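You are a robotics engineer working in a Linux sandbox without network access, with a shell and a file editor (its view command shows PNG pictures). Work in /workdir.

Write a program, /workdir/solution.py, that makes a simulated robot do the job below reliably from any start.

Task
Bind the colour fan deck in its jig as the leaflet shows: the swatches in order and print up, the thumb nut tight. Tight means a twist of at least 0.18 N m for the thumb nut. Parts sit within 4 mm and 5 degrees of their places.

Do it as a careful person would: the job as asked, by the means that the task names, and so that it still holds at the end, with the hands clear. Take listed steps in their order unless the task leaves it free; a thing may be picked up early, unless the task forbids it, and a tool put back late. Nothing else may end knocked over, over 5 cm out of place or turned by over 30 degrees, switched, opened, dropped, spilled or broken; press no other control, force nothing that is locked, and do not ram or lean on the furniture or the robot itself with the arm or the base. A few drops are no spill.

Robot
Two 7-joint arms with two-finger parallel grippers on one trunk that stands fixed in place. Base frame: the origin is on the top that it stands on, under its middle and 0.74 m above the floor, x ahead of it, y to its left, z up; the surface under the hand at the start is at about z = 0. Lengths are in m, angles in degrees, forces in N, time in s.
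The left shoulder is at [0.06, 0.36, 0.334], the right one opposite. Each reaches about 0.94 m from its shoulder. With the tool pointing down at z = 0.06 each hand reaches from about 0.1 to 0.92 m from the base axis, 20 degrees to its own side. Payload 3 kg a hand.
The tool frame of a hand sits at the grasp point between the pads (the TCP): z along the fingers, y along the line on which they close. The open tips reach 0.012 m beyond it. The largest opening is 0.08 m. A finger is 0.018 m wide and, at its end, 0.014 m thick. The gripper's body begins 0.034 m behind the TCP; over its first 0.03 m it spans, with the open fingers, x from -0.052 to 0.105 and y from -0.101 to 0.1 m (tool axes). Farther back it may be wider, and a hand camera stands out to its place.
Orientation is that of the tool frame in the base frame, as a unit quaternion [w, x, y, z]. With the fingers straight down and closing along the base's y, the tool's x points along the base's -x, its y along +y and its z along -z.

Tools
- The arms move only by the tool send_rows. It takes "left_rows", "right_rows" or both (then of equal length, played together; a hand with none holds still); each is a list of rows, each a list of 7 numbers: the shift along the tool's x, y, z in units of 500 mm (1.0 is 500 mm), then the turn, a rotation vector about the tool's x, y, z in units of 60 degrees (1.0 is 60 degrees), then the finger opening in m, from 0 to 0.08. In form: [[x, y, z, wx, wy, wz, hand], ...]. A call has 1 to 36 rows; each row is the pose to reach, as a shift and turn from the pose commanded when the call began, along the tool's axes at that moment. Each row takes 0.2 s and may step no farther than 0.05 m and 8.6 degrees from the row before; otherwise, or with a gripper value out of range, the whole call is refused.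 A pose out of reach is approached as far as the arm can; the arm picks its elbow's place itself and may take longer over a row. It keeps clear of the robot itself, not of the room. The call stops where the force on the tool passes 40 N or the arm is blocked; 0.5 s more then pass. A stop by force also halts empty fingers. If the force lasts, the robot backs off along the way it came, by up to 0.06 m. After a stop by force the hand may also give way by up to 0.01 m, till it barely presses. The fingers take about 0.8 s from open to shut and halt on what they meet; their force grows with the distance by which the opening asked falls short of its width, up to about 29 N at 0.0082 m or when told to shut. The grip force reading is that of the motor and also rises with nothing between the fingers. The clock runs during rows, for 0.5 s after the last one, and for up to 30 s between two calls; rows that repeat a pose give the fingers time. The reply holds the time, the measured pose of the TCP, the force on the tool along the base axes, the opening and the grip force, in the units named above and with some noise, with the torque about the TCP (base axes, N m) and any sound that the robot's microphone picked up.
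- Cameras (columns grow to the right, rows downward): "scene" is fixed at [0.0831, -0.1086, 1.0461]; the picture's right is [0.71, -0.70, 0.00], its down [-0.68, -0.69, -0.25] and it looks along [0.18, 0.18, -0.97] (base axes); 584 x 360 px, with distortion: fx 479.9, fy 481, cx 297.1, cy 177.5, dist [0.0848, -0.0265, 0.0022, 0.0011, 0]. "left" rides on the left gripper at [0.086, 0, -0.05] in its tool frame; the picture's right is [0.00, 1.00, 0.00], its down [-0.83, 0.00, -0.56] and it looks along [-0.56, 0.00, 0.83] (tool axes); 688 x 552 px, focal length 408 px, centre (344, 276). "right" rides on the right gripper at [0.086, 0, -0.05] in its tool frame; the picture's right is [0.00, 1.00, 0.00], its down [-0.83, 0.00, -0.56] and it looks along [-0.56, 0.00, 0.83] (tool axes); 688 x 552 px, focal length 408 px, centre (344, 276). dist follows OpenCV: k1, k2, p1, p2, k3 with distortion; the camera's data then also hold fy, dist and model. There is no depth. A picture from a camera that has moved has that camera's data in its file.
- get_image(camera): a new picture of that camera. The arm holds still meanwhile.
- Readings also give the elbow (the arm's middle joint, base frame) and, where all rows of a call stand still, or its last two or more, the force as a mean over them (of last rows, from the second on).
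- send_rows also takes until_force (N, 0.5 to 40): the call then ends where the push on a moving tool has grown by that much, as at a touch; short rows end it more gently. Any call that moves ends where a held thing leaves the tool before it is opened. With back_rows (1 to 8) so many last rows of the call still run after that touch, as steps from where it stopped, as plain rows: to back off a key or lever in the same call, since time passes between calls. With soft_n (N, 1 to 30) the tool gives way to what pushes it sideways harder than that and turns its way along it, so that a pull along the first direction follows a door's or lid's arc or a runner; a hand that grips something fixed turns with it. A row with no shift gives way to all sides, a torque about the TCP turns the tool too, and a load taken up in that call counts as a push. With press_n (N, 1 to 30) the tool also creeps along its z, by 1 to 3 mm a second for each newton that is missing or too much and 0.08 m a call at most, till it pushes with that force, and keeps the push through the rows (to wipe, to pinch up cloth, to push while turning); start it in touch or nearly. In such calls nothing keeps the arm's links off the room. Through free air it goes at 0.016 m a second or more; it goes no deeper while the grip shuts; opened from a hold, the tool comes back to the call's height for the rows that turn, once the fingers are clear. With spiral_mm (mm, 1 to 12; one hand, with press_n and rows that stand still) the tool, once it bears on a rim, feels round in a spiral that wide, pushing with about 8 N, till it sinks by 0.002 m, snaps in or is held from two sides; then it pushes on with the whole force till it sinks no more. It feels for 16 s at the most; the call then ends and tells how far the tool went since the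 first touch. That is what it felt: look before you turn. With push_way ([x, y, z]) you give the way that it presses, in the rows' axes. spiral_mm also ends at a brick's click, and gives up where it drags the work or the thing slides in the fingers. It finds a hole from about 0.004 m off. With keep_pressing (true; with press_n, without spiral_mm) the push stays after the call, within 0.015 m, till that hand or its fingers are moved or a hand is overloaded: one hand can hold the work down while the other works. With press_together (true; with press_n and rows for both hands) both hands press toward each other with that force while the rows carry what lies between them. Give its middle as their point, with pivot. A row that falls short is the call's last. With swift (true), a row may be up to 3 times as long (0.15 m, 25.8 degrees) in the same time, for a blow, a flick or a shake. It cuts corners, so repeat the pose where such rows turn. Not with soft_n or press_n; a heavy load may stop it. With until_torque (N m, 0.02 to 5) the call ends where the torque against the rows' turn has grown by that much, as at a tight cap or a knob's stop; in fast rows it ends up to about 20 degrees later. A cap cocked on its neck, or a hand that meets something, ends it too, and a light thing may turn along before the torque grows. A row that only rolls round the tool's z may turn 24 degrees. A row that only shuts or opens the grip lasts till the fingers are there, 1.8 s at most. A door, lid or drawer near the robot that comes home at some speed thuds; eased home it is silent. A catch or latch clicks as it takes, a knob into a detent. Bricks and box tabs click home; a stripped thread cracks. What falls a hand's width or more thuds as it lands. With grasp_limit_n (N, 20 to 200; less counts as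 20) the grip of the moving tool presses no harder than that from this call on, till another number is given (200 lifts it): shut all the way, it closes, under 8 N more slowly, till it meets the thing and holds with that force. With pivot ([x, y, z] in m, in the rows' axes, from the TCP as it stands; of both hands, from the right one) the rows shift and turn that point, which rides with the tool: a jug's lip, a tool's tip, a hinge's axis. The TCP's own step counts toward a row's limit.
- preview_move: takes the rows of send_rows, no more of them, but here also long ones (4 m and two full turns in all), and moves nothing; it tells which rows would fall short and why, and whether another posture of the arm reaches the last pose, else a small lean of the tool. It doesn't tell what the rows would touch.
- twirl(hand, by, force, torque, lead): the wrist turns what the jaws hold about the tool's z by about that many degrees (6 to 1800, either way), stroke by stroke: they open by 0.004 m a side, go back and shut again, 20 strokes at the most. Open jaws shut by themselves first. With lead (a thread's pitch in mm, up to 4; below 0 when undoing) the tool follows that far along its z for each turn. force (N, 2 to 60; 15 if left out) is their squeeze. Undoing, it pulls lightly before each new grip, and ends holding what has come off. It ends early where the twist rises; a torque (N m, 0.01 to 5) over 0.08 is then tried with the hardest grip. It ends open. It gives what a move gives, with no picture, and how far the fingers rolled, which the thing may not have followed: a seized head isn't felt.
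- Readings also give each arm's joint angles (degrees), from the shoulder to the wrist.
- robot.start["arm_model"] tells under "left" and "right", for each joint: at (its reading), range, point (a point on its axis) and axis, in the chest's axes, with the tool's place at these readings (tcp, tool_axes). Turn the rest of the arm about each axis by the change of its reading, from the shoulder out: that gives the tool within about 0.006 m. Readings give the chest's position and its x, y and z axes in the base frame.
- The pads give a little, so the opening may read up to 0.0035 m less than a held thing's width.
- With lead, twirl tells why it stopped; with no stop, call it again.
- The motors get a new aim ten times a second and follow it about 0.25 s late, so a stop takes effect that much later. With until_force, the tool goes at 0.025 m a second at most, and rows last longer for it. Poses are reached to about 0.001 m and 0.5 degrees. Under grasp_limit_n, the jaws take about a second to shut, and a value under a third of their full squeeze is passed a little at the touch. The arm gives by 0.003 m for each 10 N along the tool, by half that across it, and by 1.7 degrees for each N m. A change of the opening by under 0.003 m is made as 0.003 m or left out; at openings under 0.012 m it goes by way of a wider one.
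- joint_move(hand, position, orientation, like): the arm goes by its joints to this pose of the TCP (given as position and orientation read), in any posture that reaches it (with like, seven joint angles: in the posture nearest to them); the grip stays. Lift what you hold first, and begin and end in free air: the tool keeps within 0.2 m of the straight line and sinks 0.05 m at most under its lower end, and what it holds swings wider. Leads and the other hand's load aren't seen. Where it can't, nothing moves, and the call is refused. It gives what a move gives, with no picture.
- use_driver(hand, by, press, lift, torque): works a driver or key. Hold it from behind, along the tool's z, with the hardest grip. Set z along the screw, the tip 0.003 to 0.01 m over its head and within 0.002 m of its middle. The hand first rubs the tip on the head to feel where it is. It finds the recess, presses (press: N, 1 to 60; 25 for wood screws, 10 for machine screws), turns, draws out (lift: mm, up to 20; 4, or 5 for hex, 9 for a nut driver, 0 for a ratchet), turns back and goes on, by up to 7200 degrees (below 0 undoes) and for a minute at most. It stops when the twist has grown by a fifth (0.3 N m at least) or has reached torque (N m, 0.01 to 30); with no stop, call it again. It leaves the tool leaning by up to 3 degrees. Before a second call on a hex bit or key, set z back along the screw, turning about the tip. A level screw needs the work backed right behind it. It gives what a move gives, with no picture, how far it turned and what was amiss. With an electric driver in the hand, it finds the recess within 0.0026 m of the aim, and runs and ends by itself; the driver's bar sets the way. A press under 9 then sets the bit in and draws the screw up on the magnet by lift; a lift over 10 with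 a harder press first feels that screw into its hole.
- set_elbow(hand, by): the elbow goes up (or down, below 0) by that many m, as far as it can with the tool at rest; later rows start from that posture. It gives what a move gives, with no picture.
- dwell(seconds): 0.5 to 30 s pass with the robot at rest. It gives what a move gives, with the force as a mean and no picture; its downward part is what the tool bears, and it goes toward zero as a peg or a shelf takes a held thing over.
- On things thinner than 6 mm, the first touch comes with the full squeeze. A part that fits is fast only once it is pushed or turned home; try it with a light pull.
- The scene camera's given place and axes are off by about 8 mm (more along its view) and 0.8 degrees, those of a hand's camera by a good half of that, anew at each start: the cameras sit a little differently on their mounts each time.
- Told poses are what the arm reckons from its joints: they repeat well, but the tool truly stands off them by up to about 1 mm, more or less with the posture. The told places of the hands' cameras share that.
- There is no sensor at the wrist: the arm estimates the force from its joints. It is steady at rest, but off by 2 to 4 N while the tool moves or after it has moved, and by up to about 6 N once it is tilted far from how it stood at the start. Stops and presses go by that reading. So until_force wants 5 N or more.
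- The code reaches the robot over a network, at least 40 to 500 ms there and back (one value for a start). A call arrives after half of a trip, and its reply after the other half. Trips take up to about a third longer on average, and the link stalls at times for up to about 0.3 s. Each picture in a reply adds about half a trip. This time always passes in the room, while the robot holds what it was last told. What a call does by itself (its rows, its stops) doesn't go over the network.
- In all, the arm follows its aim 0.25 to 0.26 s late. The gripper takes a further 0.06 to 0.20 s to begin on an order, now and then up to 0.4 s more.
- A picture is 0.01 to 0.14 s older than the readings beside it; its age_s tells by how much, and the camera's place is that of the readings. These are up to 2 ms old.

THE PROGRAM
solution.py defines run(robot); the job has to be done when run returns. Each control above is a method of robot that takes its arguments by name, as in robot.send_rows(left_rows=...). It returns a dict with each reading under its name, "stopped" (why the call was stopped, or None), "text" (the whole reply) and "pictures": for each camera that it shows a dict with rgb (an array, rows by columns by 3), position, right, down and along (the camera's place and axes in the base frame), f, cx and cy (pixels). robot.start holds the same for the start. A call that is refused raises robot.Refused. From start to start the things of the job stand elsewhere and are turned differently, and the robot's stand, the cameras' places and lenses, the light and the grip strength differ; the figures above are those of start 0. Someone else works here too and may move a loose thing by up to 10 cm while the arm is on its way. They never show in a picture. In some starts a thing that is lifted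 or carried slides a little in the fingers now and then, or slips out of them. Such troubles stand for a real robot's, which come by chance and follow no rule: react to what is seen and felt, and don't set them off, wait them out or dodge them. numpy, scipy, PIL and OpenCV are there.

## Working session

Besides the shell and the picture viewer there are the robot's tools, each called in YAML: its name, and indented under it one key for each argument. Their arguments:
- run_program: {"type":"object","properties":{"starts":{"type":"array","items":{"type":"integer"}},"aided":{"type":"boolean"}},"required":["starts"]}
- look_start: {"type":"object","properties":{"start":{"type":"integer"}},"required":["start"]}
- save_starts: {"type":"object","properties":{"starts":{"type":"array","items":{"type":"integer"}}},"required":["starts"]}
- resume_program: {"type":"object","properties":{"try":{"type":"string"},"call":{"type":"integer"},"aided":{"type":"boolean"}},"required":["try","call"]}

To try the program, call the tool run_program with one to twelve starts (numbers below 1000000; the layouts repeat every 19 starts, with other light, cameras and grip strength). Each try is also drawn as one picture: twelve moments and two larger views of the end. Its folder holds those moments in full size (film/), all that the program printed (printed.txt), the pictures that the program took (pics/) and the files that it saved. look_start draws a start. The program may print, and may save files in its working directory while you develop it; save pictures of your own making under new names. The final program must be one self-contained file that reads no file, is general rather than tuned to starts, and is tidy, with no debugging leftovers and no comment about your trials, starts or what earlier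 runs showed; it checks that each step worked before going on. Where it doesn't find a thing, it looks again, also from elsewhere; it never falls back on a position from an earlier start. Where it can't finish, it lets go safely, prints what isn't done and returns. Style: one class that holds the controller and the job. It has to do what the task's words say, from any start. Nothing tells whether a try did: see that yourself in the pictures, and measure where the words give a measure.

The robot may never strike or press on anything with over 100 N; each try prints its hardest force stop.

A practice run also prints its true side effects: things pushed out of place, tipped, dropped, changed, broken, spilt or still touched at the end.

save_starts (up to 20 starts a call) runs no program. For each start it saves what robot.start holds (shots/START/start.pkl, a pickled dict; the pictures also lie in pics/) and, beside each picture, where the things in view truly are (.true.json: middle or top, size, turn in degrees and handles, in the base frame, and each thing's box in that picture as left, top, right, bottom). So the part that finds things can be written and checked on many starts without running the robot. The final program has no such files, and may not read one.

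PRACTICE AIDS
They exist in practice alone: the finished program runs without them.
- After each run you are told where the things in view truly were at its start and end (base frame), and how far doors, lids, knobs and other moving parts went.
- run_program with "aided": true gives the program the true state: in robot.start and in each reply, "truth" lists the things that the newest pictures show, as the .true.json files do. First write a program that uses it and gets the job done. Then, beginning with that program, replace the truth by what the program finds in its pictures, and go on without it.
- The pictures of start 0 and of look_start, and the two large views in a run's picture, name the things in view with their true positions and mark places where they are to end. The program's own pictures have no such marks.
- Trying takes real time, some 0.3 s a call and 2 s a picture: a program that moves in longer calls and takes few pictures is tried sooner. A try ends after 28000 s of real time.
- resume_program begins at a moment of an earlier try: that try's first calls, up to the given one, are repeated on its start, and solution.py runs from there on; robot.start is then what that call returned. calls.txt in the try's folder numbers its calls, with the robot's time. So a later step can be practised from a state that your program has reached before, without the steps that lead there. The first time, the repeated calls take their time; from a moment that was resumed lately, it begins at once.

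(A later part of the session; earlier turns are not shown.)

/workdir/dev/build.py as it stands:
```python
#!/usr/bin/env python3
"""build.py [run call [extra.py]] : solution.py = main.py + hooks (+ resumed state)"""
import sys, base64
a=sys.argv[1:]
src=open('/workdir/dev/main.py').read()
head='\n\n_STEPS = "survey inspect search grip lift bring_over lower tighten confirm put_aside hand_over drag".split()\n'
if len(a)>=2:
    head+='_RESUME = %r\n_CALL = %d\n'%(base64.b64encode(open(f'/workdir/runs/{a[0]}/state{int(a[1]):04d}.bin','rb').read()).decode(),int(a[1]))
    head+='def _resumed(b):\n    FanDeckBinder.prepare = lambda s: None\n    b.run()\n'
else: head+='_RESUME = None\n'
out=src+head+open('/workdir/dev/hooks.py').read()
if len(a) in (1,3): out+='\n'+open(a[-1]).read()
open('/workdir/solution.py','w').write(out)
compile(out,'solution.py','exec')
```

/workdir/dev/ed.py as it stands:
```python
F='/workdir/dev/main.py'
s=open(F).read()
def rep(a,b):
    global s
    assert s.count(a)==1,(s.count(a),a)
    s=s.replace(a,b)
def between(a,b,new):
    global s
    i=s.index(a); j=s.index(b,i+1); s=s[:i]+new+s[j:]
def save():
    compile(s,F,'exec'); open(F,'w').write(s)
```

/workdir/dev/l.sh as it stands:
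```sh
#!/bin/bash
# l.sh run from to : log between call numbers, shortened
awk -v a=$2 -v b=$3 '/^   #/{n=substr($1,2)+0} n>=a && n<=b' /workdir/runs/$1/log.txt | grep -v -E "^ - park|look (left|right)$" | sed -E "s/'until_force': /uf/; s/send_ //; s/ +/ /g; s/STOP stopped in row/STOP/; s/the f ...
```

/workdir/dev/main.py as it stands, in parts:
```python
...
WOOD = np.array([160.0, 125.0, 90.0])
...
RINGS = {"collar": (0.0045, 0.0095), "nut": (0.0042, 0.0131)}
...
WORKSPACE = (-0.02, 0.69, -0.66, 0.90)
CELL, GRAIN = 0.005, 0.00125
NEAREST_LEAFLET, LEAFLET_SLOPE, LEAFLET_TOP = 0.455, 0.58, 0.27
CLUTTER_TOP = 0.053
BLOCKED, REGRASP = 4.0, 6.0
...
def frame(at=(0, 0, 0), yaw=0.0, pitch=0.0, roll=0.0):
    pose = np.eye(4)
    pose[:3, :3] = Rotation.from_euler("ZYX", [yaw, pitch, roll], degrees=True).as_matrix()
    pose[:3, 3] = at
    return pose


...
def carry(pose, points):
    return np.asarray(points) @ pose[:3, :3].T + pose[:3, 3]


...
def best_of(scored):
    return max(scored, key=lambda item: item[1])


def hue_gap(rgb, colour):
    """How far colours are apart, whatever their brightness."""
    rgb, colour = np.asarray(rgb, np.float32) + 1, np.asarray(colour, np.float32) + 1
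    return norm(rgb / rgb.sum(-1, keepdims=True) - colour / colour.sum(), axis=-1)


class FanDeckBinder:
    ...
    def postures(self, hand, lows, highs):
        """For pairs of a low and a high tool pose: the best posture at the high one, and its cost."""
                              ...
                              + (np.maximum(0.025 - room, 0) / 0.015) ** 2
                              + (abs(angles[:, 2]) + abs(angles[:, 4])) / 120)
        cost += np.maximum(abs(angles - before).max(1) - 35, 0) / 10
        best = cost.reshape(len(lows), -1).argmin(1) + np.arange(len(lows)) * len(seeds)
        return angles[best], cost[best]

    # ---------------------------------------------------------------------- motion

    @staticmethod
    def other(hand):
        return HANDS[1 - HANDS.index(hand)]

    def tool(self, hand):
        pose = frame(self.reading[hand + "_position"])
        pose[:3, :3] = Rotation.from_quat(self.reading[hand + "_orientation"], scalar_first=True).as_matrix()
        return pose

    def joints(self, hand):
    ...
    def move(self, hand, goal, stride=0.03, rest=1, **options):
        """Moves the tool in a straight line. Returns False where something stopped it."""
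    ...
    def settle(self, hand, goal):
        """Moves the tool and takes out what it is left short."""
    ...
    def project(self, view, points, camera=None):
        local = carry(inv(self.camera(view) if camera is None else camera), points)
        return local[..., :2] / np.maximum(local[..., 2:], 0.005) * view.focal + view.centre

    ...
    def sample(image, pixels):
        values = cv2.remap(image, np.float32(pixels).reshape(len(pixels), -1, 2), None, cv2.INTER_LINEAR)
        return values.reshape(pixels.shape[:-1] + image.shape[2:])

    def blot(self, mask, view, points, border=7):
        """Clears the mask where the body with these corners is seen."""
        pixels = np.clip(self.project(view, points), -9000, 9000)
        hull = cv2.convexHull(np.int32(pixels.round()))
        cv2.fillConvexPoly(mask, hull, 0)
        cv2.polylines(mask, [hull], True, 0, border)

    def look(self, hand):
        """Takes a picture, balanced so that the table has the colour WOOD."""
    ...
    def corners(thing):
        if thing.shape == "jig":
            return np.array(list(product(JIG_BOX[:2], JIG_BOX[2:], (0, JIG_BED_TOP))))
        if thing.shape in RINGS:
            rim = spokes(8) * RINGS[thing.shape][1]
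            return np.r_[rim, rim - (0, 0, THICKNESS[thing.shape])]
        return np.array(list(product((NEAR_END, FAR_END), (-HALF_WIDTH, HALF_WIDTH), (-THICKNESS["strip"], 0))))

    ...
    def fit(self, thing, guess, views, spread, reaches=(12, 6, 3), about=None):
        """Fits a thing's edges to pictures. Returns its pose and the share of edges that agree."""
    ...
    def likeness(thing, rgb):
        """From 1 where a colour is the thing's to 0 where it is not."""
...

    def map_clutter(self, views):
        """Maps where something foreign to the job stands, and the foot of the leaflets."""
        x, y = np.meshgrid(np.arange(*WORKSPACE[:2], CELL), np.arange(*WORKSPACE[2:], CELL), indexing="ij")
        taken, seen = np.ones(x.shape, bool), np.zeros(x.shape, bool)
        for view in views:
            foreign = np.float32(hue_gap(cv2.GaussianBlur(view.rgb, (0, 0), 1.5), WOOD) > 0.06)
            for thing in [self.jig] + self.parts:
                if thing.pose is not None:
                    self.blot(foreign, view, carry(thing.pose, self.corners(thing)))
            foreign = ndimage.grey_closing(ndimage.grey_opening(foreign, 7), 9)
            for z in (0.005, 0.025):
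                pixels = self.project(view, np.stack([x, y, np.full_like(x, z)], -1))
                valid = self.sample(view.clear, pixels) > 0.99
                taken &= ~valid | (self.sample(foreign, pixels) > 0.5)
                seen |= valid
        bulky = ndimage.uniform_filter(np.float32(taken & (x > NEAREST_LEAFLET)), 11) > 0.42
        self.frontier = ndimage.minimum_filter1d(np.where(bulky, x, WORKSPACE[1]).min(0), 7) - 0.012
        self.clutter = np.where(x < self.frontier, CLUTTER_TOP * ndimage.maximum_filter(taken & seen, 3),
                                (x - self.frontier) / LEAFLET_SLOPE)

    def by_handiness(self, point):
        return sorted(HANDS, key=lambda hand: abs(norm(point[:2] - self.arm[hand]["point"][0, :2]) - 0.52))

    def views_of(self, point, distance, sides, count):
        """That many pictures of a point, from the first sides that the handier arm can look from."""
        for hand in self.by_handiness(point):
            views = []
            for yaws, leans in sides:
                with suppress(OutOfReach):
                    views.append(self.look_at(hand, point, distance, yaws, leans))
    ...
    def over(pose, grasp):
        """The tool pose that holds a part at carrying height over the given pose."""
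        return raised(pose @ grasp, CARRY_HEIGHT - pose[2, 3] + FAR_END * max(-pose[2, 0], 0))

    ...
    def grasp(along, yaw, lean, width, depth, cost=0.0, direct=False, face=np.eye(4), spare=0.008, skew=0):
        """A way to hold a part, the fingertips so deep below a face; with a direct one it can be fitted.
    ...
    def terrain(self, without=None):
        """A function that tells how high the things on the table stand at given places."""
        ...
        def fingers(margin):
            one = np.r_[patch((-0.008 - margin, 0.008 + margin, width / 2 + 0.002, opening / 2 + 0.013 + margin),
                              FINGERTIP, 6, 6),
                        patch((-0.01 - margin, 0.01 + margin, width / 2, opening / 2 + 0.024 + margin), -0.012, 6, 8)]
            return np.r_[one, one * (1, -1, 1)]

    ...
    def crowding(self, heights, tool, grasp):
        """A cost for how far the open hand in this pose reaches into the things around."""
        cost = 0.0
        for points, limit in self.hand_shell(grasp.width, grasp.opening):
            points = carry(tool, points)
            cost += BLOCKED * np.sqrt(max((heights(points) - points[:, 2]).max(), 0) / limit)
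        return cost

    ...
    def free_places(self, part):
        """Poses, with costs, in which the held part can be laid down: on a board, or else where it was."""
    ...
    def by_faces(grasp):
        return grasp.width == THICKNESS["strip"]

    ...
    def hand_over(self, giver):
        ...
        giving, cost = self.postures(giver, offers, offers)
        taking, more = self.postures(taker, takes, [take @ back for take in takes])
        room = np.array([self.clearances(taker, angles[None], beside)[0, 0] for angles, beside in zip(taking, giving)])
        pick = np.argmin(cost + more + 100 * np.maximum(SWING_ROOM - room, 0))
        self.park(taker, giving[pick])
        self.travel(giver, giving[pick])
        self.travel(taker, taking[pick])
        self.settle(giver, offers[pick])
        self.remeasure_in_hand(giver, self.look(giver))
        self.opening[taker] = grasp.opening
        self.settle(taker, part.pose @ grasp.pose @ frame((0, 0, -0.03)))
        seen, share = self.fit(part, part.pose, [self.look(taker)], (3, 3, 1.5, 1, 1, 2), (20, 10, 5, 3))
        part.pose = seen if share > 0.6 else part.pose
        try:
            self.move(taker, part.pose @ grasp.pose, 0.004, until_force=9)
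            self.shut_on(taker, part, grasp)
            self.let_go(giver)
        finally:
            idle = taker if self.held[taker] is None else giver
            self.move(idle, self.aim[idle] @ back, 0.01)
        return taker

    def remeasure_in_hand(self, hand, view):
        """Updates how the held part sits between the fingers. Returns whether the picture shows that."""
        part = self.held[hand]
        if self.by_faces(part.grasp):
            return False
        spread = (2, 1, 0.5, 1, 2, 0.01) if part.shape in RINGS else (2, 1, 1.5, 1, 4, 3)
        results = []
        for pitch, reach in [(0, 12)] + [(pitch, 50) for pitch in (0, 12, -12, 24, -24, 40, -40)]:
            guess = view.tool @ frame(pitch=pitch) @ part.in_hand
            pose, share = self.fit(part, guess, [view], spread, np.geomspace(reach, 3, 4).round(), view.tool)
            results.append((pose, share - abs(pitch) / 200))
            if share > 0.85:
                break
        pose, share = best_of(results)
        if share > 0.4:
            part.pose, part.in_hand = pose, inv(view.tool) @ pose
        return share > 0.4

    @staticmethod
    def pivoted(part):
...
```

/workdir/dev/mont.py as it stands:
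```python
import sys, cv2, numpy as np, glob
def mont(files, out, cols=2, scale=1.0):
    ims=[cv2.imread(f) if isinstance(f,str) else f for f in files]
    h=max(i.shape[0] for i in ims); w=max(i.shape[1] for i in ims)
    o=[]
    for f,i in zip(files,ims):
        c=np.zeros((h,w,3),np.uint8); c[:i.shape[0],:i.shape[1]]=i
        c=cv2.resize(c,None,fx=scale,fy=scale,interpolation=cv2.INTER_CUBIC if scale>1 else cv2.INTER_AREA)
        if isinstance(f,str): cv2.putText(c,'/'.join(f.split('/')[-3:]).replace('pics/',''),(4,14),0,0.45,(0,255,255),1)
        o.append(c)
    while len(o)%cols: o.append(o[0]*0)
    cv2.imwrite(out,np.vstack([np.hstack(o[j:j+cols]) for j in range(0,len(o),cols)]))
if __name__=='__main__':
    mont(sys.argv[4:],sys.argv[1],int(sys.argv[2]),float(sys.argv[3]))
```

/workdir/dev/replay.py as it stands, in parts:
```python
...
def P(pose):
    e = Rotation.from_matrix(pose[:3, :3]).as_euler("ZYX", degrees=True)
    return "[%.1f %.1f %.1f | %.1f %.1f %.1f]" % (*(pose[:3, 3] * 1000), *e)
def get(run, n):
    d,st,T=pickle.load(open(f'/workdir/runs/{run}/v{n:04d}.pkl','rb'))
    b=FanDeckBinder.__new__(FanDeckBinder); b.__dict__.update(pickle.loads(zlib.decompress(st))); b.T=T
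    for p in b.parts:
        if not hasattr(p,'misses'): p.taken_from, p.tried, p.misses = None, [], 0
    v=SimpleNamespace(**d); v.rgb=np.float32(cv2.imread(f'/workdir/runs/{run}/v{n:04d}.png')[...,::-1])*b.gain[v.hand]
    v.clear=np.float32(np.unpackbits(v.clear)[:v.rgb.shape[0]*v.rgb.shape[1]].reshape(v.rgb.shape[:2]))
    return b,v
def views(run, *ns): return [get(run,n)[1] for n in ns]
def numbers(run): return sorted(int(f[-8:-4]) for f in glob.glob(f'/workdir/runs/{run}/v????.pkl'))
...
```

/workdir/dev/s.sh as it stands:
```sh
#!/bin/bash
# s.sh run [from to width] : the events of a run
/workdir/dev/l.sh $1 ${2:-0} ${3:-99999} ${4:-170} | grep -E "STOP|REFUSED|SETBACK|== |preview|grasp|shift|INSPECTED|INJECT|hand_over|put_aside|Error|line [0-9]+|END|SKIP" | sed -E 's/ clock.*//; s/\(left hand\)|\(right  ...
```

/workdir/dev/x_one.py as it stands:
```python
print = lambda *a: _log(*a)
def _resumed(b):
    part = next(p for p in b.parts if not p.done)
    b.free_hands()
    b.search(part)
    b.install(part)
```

resume_program:
  try: "028_start2"
  call: 102
  aided: true

```text
start 2: the program ran to its end; ended at 318 s after 85 calls; force stops 0; side effects: none; picture: runs/030_start2/film.png
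truly, at the start (base frame, m): back cover middle [0.226, 0.343, 0.042], turned 24.0 degrees; purple swatch middle [0.385, 0.619, 0.016], turned -74.0 degrees; blue swatch middle [0.273, 0.18, 0.016], turned -90.0 degrees; teal swatch middle [0.21, 0.646, 0.016], turned 106.0 degrees; green swatch middle [0.433, 0.18, 0.016], turned -90.0 degrees; yellow swatch middle [0.252, 0.502, 0.016], turned -74.0 degrees; orange swatch middle [0.364, 0.691, 0.016], turned -74.0 degrees; red swatch middle [0.273, 0.105, 0.016], turned 90.0 degrees; pink swatch middle [0.231, 0.574, 0.016], turned -74.0 degrees; front cover middle [0.433, 0.255, 0.016], turned -90.0 degrees; spacer collar middle [0.216, 0.395, 0.005], turned -92.0 degrees; sign arch middle [0.479, -0.07, 0.048], turned -90.0 degrees; orange tester pot middle [0.404, 0.009, 0.026], turned -120.0 degrees; arch holder middle [0.495, -0.07, 0.011], turned -90.0 degrees; pink tester pot middle [0.404, -0.073, 0.026], turned -60.0 degrees; green tester pot middle [0.322, 0.009, 0.026], turned -105.0 degrees
truly, at the end (base frame, m): back cover middle [0.334, 0.37, 0.049], turned -90.0 degrees; purple swatch middle [0.385, 0.619, 0.016], turned -74.0 degrees; blue swatch middle [0.273, 0.18, 0.016], turned -90.0 degrees; teal swatch middle [0.21, 0.646, 0.016], turned 106.0 degrees; green swatch middle [0.433, 0.18, 0.016], turned -90.0 degrees; yellow swatch middle [0.252, 0.502, 0.016], turned -74.0 degrees; orange swatch middle [0.364, 0.691, 0.016], turned -74.0 degrees; red swatch middle [0.273, 0.105, 0.016], turned 90.0 degrees; pink swatch middle [0.231, 0.574, 0.016], turned -74.0 degrees; front cover middle [0.433, 0.255, 0.016], turned -90.0 degrees; spacer collar middle [0.216, 0.395, 0.005], turned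 -92.0 degrees; ribbed drying board middle [0.353, 0.18, 0.007], turned -90.0 degrees; leaflet middle [0.621, 0.356, 0.133], turned -88.0 degrees; ribbed drying board middle [0.308, 0.597, 0.007], turned -74.0 degrees; green tester pot middle [0.322, 0.009, 0.026], turned -105.0 degrees; orange tester pot middle [0.404, 0.009, 0.026], turned -120.0 degrees
```

```bash
cd /workdir/dev; ./l.sh 030_start2 112 190 130 | grep -v "joint" | cut -c1-125; ./build.py 028_start10 826 x_one.py
```

```text
 fit back cover v[109, 112] [291.7 370.4 21.1 | -25.9 9.4 -9.8] share 0.53 moved 3.2 mm 14.4 deg T [ -6.6 -14.3 -4.6]
 fit back cover v[109, 112] [288.8 358.8 38.4 | -25.7 10.0 63.7] share 0.86 moved 2.5 mm 5.4 deg T [ -8.4 -23.8 13.3]
 INSPECTED back cover [290.1 362.1 36.7 | -25.7 10.0 -116.3] view 112
== install back cover call 112 clock 183.5 real 8 cpu 3
 - inspect back cover call 112
 #114 188s r at [343.4 330.9 181.3] F [-0.1, -0.2, 1.1] op 0.0800 g 0 
 #117 192s r at [324.1 334.7 182.1] F [1.3, 0.3, -1.2] op 0.0800 g 0 
 fit back cover v[115, 118] [291.9 369.9 20.5 | -26.0 9.2 -9.1] share 0.49 moved 2.7 mm 13.8 deg T [ -6.3 -14.7 -5. ]
 fit back cover v[115, 118] [288.7 358.6 37.5 | -25.8 9.9 63.5] share 0.85 moved 2.0 mm 5.5 deg T [ -8.5 -24.1 12.5]
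 INSPECTED back cover [290.0 362.0 35.8 | -25.8 9.9 -116.5] view 118
 grasp ('right', '[18.0 -14.0 -2.0 | 180.0 0.0 72.0]', 'crowd 0.0', 'REGRASP')
 - grip right back cover call 120
 #121 198s r at [309.9 357.2 141.3] F [1.7, -0.2, -0.3] op 0.0263 g 0 
 #122 201s r {uf8} at [315.9 358.8 74.4] F [0.4, -1.2, 0.7] op 0.0263 g 0 
 #123 203s r at [315. 358.7 70. ] F [0.5, -0.4, 0.6] op 0.0263 g 0 
 #124 205s r {uf8} at [309.9 357.1 45.3] F [0.6, -1.4, 1.2] op 0.0263 g 0 
 #125 206s r at [310.7 357.7 49.8] F [0.4, -3.9, 8.5] op 0.0040 g 28 
 - lift right call 125
 #126 208s r at [309.9 357.3 65.6] F [1.5, 1.0, -0.1] op 0.0040 g 28 
 #127 209s r at [309.7 356.5 140.5] F [0.0, -0.4, -1.8] op 0.0040 g 28 
 - hand_over right call 127
 #128 211s r at [309.7 357. 151.9] F [0.6, -2.0, -1.6] op 0.0040 g 28 
 POSTURE differs [-11. 8. 2. -0. 11. 2. -8.] [ 52. -53. -45. 108. 5. 80. -95.]
 #132 221s r at [370.1 98.1 332.9] F [0.9, -0.6, 0.1] op 0.0040 g 28 
 in hand [18.1 1.9 13.4 | 180.0 -0.0 90.0]
 #134 224s l at [457.1 135.3 319.2] F [1.4, 3.7, -4.4] op 0.0600 g 0 
 fit back cover v[135] [349.7 99.7 320.9 | 0.1 0.3 -89.9] share 0.88 moved 2.7 mm 0.4 deg T [ -1.8 -29.2 -0.3]
 #136 226s l {uf9} at [449.7 104.8 321.1] F [1.5, 3.6, -3.9] op 0.0600 g 0 
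 #137 228s l at [449.6 104.9 320.9] F [2.0, 4.5, -4.2] op 0.0392 g 28 
 #138 230s r at [370.1 98.1 332.9] F [1.0, -0.2, 0.7] op 0.0170 g 0 
 #139 234s r at [370.4 98.3 453. ] F [0.5, -1.6, -1.7] op 0.0170 g 0 
 - put_aside left call 139
 - bring_over left call 139
 #145 244s l at [486. 103.4 116.6] F [0.6, 0.3, -0.6] op 0.0392 g 28 
 fit back cover v[146] [386.1 102.8 112.0 | 0.0 0.4 0.1] share 0.84 moved 1.1 mm 0.6 deg T [ -1.4 -1.2 -29.3]
 fit back cover v[146] [386.1 102.8 112.0 | 0.0 0.4 0.1] share 0.85 moved 1.1 mm 0.6 deg T [ -1.4 -1.2 -29.3]
 in hand [-97.1 0.3 21.9 | -0.3 9.8 179.9]
 #147 249s l {uf12} at [487. 103.1 51.7] F [1.0, -0.8, 0.0] op 0.0392 g 28 STOP 20 (left hand): FORCE
 #148 251s l at [487.2 104. 52.2] F [1.3, 0.9, 4.3] op 0.0522 g 0 
 #149 253s l at [485.9 104.3 112. ] F [0.4, 1.1, -0.5] op 0.0522 g 0 
 - inspect back cover call 149
 #151 258s l at [431.6 113.1 184.9] F [0.7, -0.2, -0.7] op 0.0800 g 0 
 #154 262s l at [427. 96.3 184.4] F [1.1, 1.6, 0.9] op 0.0800 g 0 
 fit back cover v[152, 155] [384.1 90.7 19.0 | 6.2 0.3 6.6] share 0.86 moved 1.7 mm 6.7 deg T [ 0.3 -1. -28.2]
 fit back cover v[152, 155] [384.1 90.7 19.0 | 6.2 0.3 6.6] share 0.86 moved 2.6 mm 12.1 deg T [ 0.3 -1. -28.2]
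 fit back cover v[152, 155] [383.9 91.4 17.9 | 6.1 0.0 0.0] share 0.82 moved 0.7 mm 0.0 deg T [ 0.2 -0.5 -29.1]
 fit green v[152, 155] [385.2 179.3 18.0 | 0.1 -0.1 -1.4] share 0.95 moved 0.7 mm 1.4 deg T [-0.3 -0.6 0.1]
 INSPECTED back cover [383.9 91.4 17.9 | 6.1 0.0 0.0] view 155
 grasp ('right', '[0.0 0.0 50.0 | -0.0 0.0 180.0]', 'crowd 0.0', 'direct')
 - grip right back cover call 160
 #161 278s r at [383.8 90.7 162.1] F [1.3, 0.3, 1.4] op 0.0300 g 0 
 fit back cover v[162] [384.3 92.2 17.9 | 5.9 0.0 0.0] share 0.93 moved 0.9 mm 0.2 deg T [ 0.5 0.1 -29.1]
 #163 281s r {uf8} at [384.3 91.6 98.7] F [0.0, -0.4, 0.9] op 0.0300 g 0 
 fit back cover v[164] [384.3 91.7 17.7 | 5.9 0.0 0.0] share 0.87 moved 0.5 mm 0.0 deg T [ 0.6 -0.3 -29.3]
 fit back cover v[162, 164] [384.3 91.9 17.8 | 6.0 0.0 0.0] share 0.83 moved 0.3 mm 0.1 deg T [ 0.5 -0.1 -29.2]
 #165 283s r at [384.5 91.8 94.4] F [-1.5, -0.8, 0.5] op 0.0300 g 0 
 #166 285s r {uf8} at [384.3 91.4 67.9] F [1.1, 0.2, 0.5] op 0.0300 g 0 
 fit back cover v[167] [384.2 91.7 17.7 | 5.9 0.0 0.0] share 0.91 moved 0.2 mm 0.1 deg T [ 0.5 -0.4 -29.3]
 fit back cover v[162, 164, 167] [384.1 91.8 17.6 | 6.0 0.1 0.0] share 0.89 moved 0.3 mm 0.1 deg T [ 0.4 -0.3 -29.5]
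 #168 287s r at [384.2 91.4 67.8] F [1.1, -0.3, 0.7] op 0.0076 g 28 
 - lift right call 168
 #169 290s r at [383.6 92.2 87.8] F [-0.4, 0.5, 1.1] op 0.0076 g 28 
 #170 291s r at [383.4 92. 162.8] F [0.5, -1.0, 0.5] op 0.0076 g 28 
 - bring_over right call 170
 #174 296s r at [288.1 368.7 162.4] F [2.5, 0.3, -1.1] op 0.0076 g 28 
 - lower right call 174
 fit back cover v[175] [288.1 369.0 112.4 | 0.4 -0.0 0.2] share 0.94 moved 0.7 mm 0.2 deg T [ 0.6 -0.7 -28.6]
 in hand [-0.1 0.3 49.9 | -0.2 -0.1 -180.0]
 fit jig v[175] [335.2 369.1 0.0 | 0.0 0.0 0.0] share 0.00 moved 0.0 mm 0.0 deg 
 fit jig v[175] [335.2 369.1 0.0 | 0.0 0.0 0.0] share 0.00 moved 0.0 mm 0.0 deg 
 #176 298s r at [287.7 368.8 127. ] F [0.2, 1.3, -0.9] op 0.0076 g 28 
 fit back cover v[177] [288.0 368.9 77.3 | -0.1 0.2 0.2] share 0.94 moved 0.2 mm 0.2 deg T [ 0.5 -0.1 -28.9]
 in hand [0.0 0.3 49.7 | -0.2 -0.3 -179.9]
 fit jig v[177] [335.2 369.1 0.0 | 0.0 0.0 0.0] share 0.00 moved 0.0 mm 0.0 deg 
 fit jig v[177] [335.2 369.1 0.0 | 0.0 0.0 0.0] share 0.00 moved 0.0 mm 0.0 deg 
 #178 300s r at [287.2 369.4 123.6] F [0.6, 0.7, -0.5] op 0.0076 g 28 
 #179 302s r {uf6} at [287.4 369.6 115.1] F [1.7, 0.0, 0.4] op 0.0076 g 28 
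 #180 306s r {uf9} at [287.4 369.5 71.7] F [1.7, -0.2, 0.5] op 0.0076 g 28 
 fit back cover v[181] [288.2 369.8 21.9 | -0.1 1.6 0.3] share 0.87 moved 0.4 mm 1.4 deg T [ 1.6 -0.2 -30.5]
 in hand [0.4 0.2 49.7 | -0.2 -1.7 -179.8]
 #182 308s r at [287.3 369.6 71.7] F [1.5, 0.7, 0.8] op 0.0206 g 0 
 - confirm right back cover call 182
 #183 310s r at [287.2 369.5 135.6] F [0.8, 1.6, -1.3] op 0.0206 g 0 
 #186 317s r at [354.5 362.1 134. ] F [2.3, 0.1, -0.8] op 0.0800 g 0 
 fit jig v[184, 187] [335.7 370.1 0.0 | 0.0 0.0 -0.0] share 0.80 moved 1.1 mm 0.0 deg 
 fit jig v[184, 187] [335.7 370.1 0.0 | 0.0 0.0 -0.0] share 0.80 moved 1.1 mm 0.0 deg 
 fit back cover v[184, 187] [287.6 369.7 21.8 | 0.1 0.1 0.1] share 0.78 moved 0.7 mm 0.1 deg T [ 1.1 -0.2 -29.3]
END calls 187 clock 317.2 real 102 cpu 10
```

resume_program:
  try: "028_start10"
  call: 826

```text
start 10: the program ran to its end; ended at 1445 s after 107 calls; force stops 0; side effects: none; picture: runs/031_start10/film.png
truly, at the start (base frame, m): back cover middle [0.194, -0.242, 0.045], turned -58.0 degrees; purple swatch middle [0.362, 0.138, 0.016], turned -65.0 degrees; blue swatch middle [0.237, -0.319, 0.016], turned -92.0 degrees; teal swatch middle [0.185, 0.139, 0.016], turned 115.0 degrees; green swatch middle [0.397, -0.326, 0.016], turned -92.0 degrees; yellow swatch middle [0.248, 0.003, 0.016], turned -65.0 degrees; orange swatch middle [0.33, 0.206, 0.016], turned -65.0 degrees; red swatch middle [0.234, -0.394, 0.016], turned 88.0 degrees; pink swatch middle [0.216, 0.071, 0.016], turned -65.0 degrees; front cover middle [0.4, -0.251, 0.016], turned -92.0 degrees; spacer collar middle [0.453, -0.151, 0.005], turned -150.0 degrees; thumb nut middle [0.556, -0.407, 0.007], turned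 77.0 degrees; leaflet middle [0.59, -0.125, 0.133], turned -87.0 degrees; ribbed drying board middle [0.317, -0.323, 0.007], turned -92.0 degrees; orange tester pot middle [0.404, -0.491, 0.026], turned -120.0 degrees; sign arch middle [0.479, -0.57, 0.048], turned -90.0 degrees
truly, at the end (base frame, m): back cover middle [0.335, -0.13, 0.049], turned -90.0 degrees; purple swatch middle [0.335, -0.13, 0.024], turned -90.0 degrees; blue swatch middle [0.335, -0.129, 0.028], turned -90.0 degrees; teal swatch middle [0.335, -0.13, 0.032], turned -90.0 degrees; green swatch middle [0.335, -0.13, 0.036], turned -90.0 degrees; yellow swatch middle [0.335, -0.13, 0.04], turned -90.0 degrees; orange swatch middle [0.335, -0.13, 0.044], turned -90.0 degrees; pink swatch middle [0.334, -0.129, 0.052], turned -90.0 degrees; front cover middle [0.335, -0.13, 0.056], turned -90.0 degrees; spacer collar middle [0.453, -0.151, 0.005], turned -150.0 degrees; thumb nut middle [0.556, -0.407, 0.007], turned 77.0 degrees; ribbed drying board middle [0.317, -0.323, 0.007], turned -92.0 degrees; leaflet middle [0.59, -0.125, 0.133], turned -87.0 degrees; ribbed drying board middle [0.288, 0.105, 0.007], turned -65.0 degrees; green tester pot middle [0.322, -0.491, 0.026], turned -105.0 degrees; orange tester pot middle [0.404, -0.491, 0.026], turned -120.0 degrees
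```

```bash
cd /workdir/dev; ./s.sh 031_start10; python3 - <<'E'
from replay import *
b,_=get('030_start2',146); p=b.parts[0]; h=b.terrain(p)
pl=b.free_places(p); g=inv(p.in_hand)
ang,c=b.postures('left',[x@g for x,_ in pl],[b.over(x,g) for x,_ in pl])
for (x,k),cc in zip(pl,c): print(P(x),round(k,1),round(b.crowding(h,x@p.grasp.pose,p.grasp),1),cc)
print(b.frontier[140:200])
print(b.T['leaflet'])
E
```

```text
 INSPECTED front cover [345.2 -206.1 25.5 | 85.2 -45.2 -87.3] view 835
== install front cover call 835
 grasp ('left', '[77.0 -14.0 -2.0 | 0.0 0.0 -90.0]', 'crowd 0.0', 'REGRASP')
 - hand_over left call 844
SETBACK in hand_over the fingers have missed the front cover
 - put_aside left call 856
 #863 1329s l {uf12} at [ 351.2 -161.8 108.9] F [1.9, 0.9, -0.1] STOP 20 : FORCE
 #874 joint_move REFUSED it found no way there; nothing moved {'position': [0.36, -0.503, 0.836], 'like': [-34.982, -23.367, 6.389, 68.226, -0.362, 110.115, 6.165]}
 INSPECTED front cover False view 890
 INSPECTED front cover [340.3 -218.3 17.5 | 65.7 -36.5 0.7] view 899
 INSPECTED pink [287.3 -129.3 54.0 | -0.3 -0.1 0.0] view 905
 grasp ('left', '[42.0 0.0 5.0 | 180.0 0.0 180.0]', 'crowd 0.0', 'direct')
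END calls 932
[452.4 559.8 18.0 | -163.5 0.0 0.0] 9.3 4.4 2.414691608630791
[226.0 253.9 18.0 | 0.1 0.0 0.0] 4.5 4.4 2.36462613684203
[321.0 254.0 18.0 | -179.9 0.0 0.0] 4.3 4.3 11.503303324204419
[386.3 104.1 18.0 | 0.1 0.0 0.0] 4.3 4.3 0.08611397319915777
[481.3 104.3 18.0 | -179.9 0.0 0.0] 4.3 4.3 0.40119709459001934
[0.678 0.678 0.678 0.678 0.678 0.678 0.678 0.678 0.678 0.678 0.678 0.678 0.678 0.678 0.678 0.678 0.623 0.598 0.578 0.548 0.543 0.538 0.533 0.528 0.528 0.528 0.528 0.528 0.528 0.528 0.533 0.538 0.538
 0.538 0.538 0.538 0.538 0.538 0.538 0.538 0.538 0.538 0.538 0.538 0.538 0.538 0.543 0.538 0.533 0.528 0.528 0.523 0.523 0.518 0.518 0.518 0.513 0.513 0.513 0.513]
{'name': 'leaflet', 'centre': [0.621, 0.356, 0.133], 'size': [0.42, 0.193, 0.265], 'yaw': -88.0, 'tilt': 0, 'foot_top_z': [0.0, 0.265]}
```

```bash
cd /workdir/dev; ./l.sh 031_start10 836 866 130; python3 - <<'E'
from replay import *
b,_=get('030_start2',146)
im=cv2.resize(np.uint8(np.clip(b.clutter*2000,0,255)),None,fx=4,fy=4,interpolation=cv2.INTER_NEAREST)
cv2.imwrite('/tmp/c.png',cv2.cvtColor(im[:552,300:988],cv2.COLOR_GRAY2BGR))
print(numbers('028_start2')[:8], [n for n in numbers('031_start10') if 844<n<860])
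E
python3 mont.py /tmp/a.png 2 1 /tmp/c.png ../runs/030_start2/v0152.png ../runs/031_start10/v085[0-5].png
```

```text
 #836 1274s joint l at [ 352. -161.8 176.7] F [1.0, -2.5, -2.3] op 0.0800 g 0 
 - grip left front cover call 837
 #838 1276s l at [ 351.9 -161.9 176.7] F [1.0, -2.6, -2.2] op 0.0260 g 0 
 #839 1279s l {uf8} at [ 351.1 -182.9 110.8] F [1.1, -1.2, -0.4] op 0.0260 g 0 
 #840 1280s l at [ 350.7 -180.2 107.6] F [0.5, -0.4, 0.3] op 0.0260 g 0 
 #841 1282s l {uf8} at [ 351.4 -161.7 90.5] F [1.5, -1.2, 0.9] op 0.0260 g 0 
 #842 1284s l at [ 351.5 -161.7 90.5] F [1.3, -1.3, 0.9] op 0.0039 g 38 
 - lift left call 842
 #843 1285s l at [ 351.7 -161.7 110.6] F [1.9, -0.3, -1.3] op 0.0032 g 38 
 #844 1287s l at [ 351.1 -161.4 177.3] F [1.3, -1.9, -1.1] op 0.0030 g 38 
 - hand_over left call 844
 #845 1288s l at [ 351.4 -161.4 193. ] F [3.3, -1.2, -2.3] op 0.0030 g 38 
 #846 1291s joint l at [369.7 -98.1 334. ] F [-0.5, -1.6, -0.1] op 0.0030 g 38 
 #847 1295s joint r at [ 411. -572.4 679.6] F [0.1, -1.9, 0.3] op 0.0522 g 0 
 POSTURE differs [-8. 7. 1. -1. 9. 2. -7.] [ 32. -53. -46. 108. 5. 80. -95.]
 #848 1298s joint r at [ 473.2 -222.6 319.9] F [-2.0, 1.6, 2.4] op 0.0522 g 0 
 #849 1299s l at [369.7 -98.1 334.2] F [-0.6, -1.6, 0.0] op 0.0030 g 38 
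 in hand [-77.7 -1.7 14.3 | -0.1 0.1 90.0]
 #851 1301s r at [ 457.8 -134.6 320. ] F [-1.0, -2.1, 0.1] op 0.0600 g 0 
 fit front cover v[852] [453.2 -101.6 322.1 | -179.0 0.8 -89.8] share 0.24 moved 6.4 mm 1.4 deg 
 #853 1304s r {uf9} at [ 453.4 -107. 319.8] F [0.4, -5.7, -0.4] op 0.0603 g 0 
 #854 1306s r at [ 453.1 -106.8 319.5] F [-0.9, -6.1, -0.1] op 0.0140 g 38 
 #855 1309s r at [ 453.4 -108.3 320.3] F [-2.5, -3.7, 1.2] op 0.0600 g 0 
 #856 1312s r at [ 472.2 -223.1 320.4] F [-2.8, 1.3, 0.7] op 0.0600 g 0 
SETBACK in hand_over the fingers have missed the front cover
Trying again: the fingers have missed the front cover.
 - put_aside left call 856
 - bring_over left call 856
 #857 1318s joint r at [ 413.4 -566. 678.9] F [-0.4, -1.8, -0.4] op 0.0600 g 0 
 POSTURE differs [-14. 10. 3. -1. 13. 3. -10.] [ 32. -52. -45. 108. 6. 81. -96.]
 #858 1321s joint r at [ 362.6 -470.1 835.5] F [1.2, -3.9, 1.7] op 0.0600 g 0 
 #859 1323s joint l at [ 351.6 -161.8 177.3] F [2.0, -1.7, -0.1] op 0.0030 g 38 
 #861 1325s l at [ 351.3 -161.9 177.3] F [1.3, -0.6, -1.5] op 0.0030 g 38 
 in hand [-77.7 -1.7 14.3 | -0.1 0.1 90.0]
 #863 1329s l {uf12} at [ 351.2 -161.8 108.9] F [1.9, 0.9, -0.1] op 0.0030 g 38 STOP 20 (left hand): FORCE
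 #864 1331s l at [ 351.1 -161.8 108.8] F [2.0, 0.7, -0.9] op 0.0161 g 0 
 - search front cover call 864
 #865 1333s joint l at [ 353.1 -176.5 302.7] F [-1.4, -2.2, 0.2] op 0.0161 g 0 
 #866 1334s l at [ 353. -176.6 302.4] F [-1.4, -2.1, 0.1] op 0.0800 g 0 
[5, 8, 12, 18, 21, 25, 30, 33] [850, 852]
```

View /tmp/a.png

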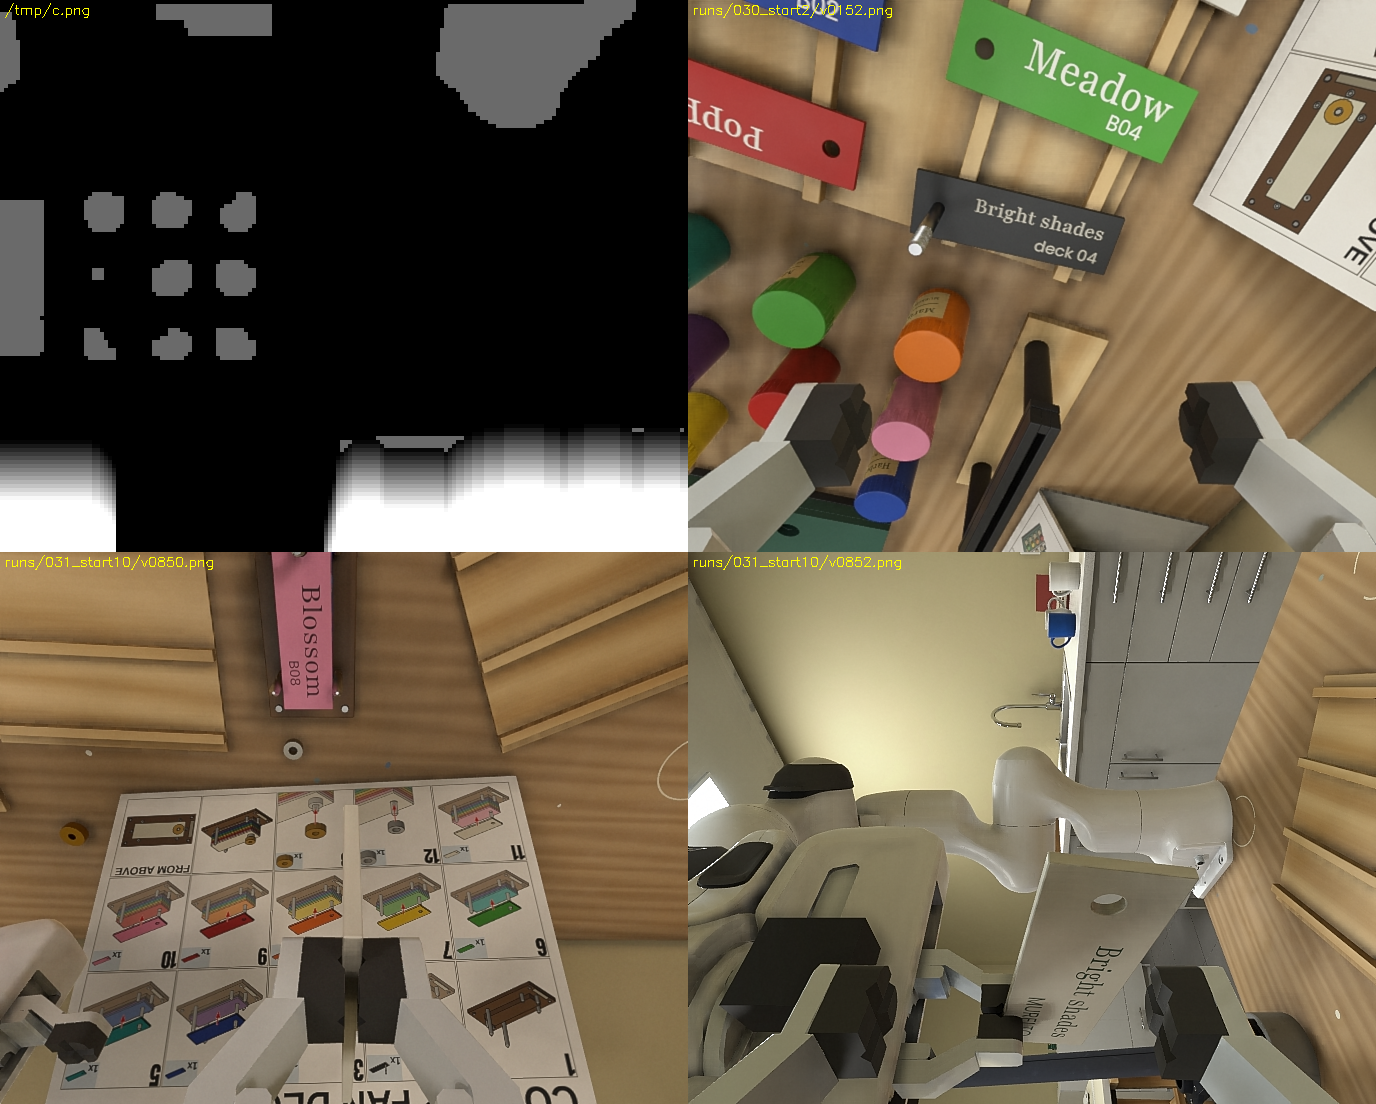

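```bash
cd /workdir/dev; python3 - <<'E'
from ed import *
rep('CLUTTER_TOP = 0.053','POT_TOP, ARCH_TOP = 0.053, 0.089')
between('    def map_clutter(self, views):','    def by_handiness','''    def map_clutter(self, views):
        """Maps how high things foreign to the job stand: the pots, the dark arch and the leaflets."""
        x, y = np.meshgrid(np.arange(*WORKSPACE[:2], CELL), np.arange(*WORKSPACE[2:], CELL), indexing="ij")

        def carve(masks, heights):
            taken, seen = True, False
            for (view, mask), z in product(zip(views, masks), heights):
                pixels = self.project(view, np.stack([x, y, np.full_like(x, z)], -1))
                valid = self.sample(view.clear, pixels) > 0.99
                taken, seen = taken & (~valid | (self.sample(mask, pixels) > 0.5)), seen | valid
            return taken, seen

        broad, dark = [], []
        for view in views:
            rgb = cv2.GaussianBlur(view.rgb, (0, 0), 1.5)
            foreign = np.float32(hue_gap(rgb, WOOD) > 0.06)
            for thing in [self.jig] + self.parts:
                if thing.pose is not None:
                    self.blot(foreign, view, carry(thing.pose, self.corners(thing)))
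            broad.append(ndimage.grey_closing(ndimage.grey_opening(foreign, 7), 9))
            dark.append(ndimage.grey_dilation(ndimage.grey_opening(foreign * self.likeness(self.parts[0], rgb), 5), 9))
        taken, seen = carve(broad, (0.005, 0.025))
        bulky = ndimage.uniform_filter(np.float32(taken & (x > NEAREST_LEAFLET)), 11) > 0.42
        self.frontier = ndimage.minimum_filter1d(np.where(bulky, x, WORKSPACE[1]).min(0), 7) - 0.012
        heights = np.maximum(POT_TOP * (taken & seen), ARCH_TOP * np.all(carve(dark, (ARCH_TOP - 0.005,)), 0))
        self.clutter = np.where(x < self.frontier, ndimage.maximum_filter(heights, 3),
                                (x - self.frontier) / LEAFLET_SLOPE)

''')
between('''        self.remeasure_in_hand(giver, self.look(giver))''','''        try:
            self.move(taker''','''        self.remeasure_in_hand(giver, self.look(giver))
        self.opening[taker] = grasp.opening
        for distance in (0.07, 0.03):
            self.settle(taker, part.pose @ grasp.pose @ frame((0, 0, -distance)))
            self.remeasure_in_hand(giver, self.look(taker))
''')
between('    def remeasure_in_hand(','    @staticmethod\n    def pivoted','''    def remeasure_in_hand(self, hand, view):
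        """Updates how the held part sits between the fingers. Returns whether the picture shows that."""
        part, tool = self.held[hand], view.tool if view.hand == hand else self.tool(hand)
        if self.by_faces(part.grasp) and view.hand == hand:
            return False
        spread = (2, 1, 0.5, 1, 2, 0.01) if part.shape in RINGS else (2, 1, 1.5, 1, 4, 3)
        results = []
        for pitch, reach in [(0, 12)] + [(pitch, 50) for pitch in (0, 12, -12, 24, -24, 40, -40)]:
            guess = tool @ frame(pitch=pitch) @ part.in_hand
            pose, share = self.fit(part, guess, [view], spread, np.geomspace(reach, 3, 4).round(), tool)
            results.append((pose, share - abs(pitch) / 200))
            if share > 0.85:
                break
        pose, share = best_of(results)
        if share > 0.4:
            part.pose, part.in_hand = pose, inv(tool) @ pose
        return share > 0.4

''')
save()
E
python3 - <<'E'
from replay import *
b,v=get('031_start10',852); p=b.parts[9]; print(P(p.pose))
f=b.fit
def g(*a):
    o=f(*a); print(P(o[0]),o[1]); return o
b.fit=g
print(b.remeasure_in_hand('left',v),P(p.pose))
ims=[]
for r in ('028_start2','028_start1','028_start9','028_start10','029_start3','029_start5','029_start8','029_start12'):
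    ns=numbers(r); b,_=get(r,ns[17]); b.map_clutter(views(r,*ns[:6]))
    ims.append(cv2.resize(np.uint8(np.clip(b.clutter*2000,0,255)),None,fx=2.5,fy=2.5,interpolation=cv2.INTER_NEAREST))
cv2.imwrite('/tmp/a.png',np.vstack([np.hstack(ims[i:i+2]) for i in (0,2,4,6)]))
E
```

```text
[447.4 -100.0 319.9 | 179.9 -0.1 -90.1]
[446.4 -95.7 319.2 | -177.0 -0.7 -89.8] 0.21153846153846154
[450.7 -97.2 319.6 | -179.1 0.3 -89.7] 0.1346153846153846
[447.8 -94.7 293.9 | -175.1 -13.2 -89.9] 0.5384615384615384
[447.5 -93.6 336.1 | -174.9 11.3 -89.9] 0.14423076923076922
[447.6 -94.6 293.9 | -175.0 -13.3 -89.6] 0.5288461538461539
[447.0 -90.9 355.2 | -172.5 26.8 -89.6] 0.09615384615384616
[420.0 -99.7 273.3 | -179.9 -40.1 -90.3] 0.0
[436.8 -94.3 374.3 | -173.1 39.2 -88.7] 0.07
True [447.8 -94.7 293.9 | -175.1 -13.2 -89.9]
```

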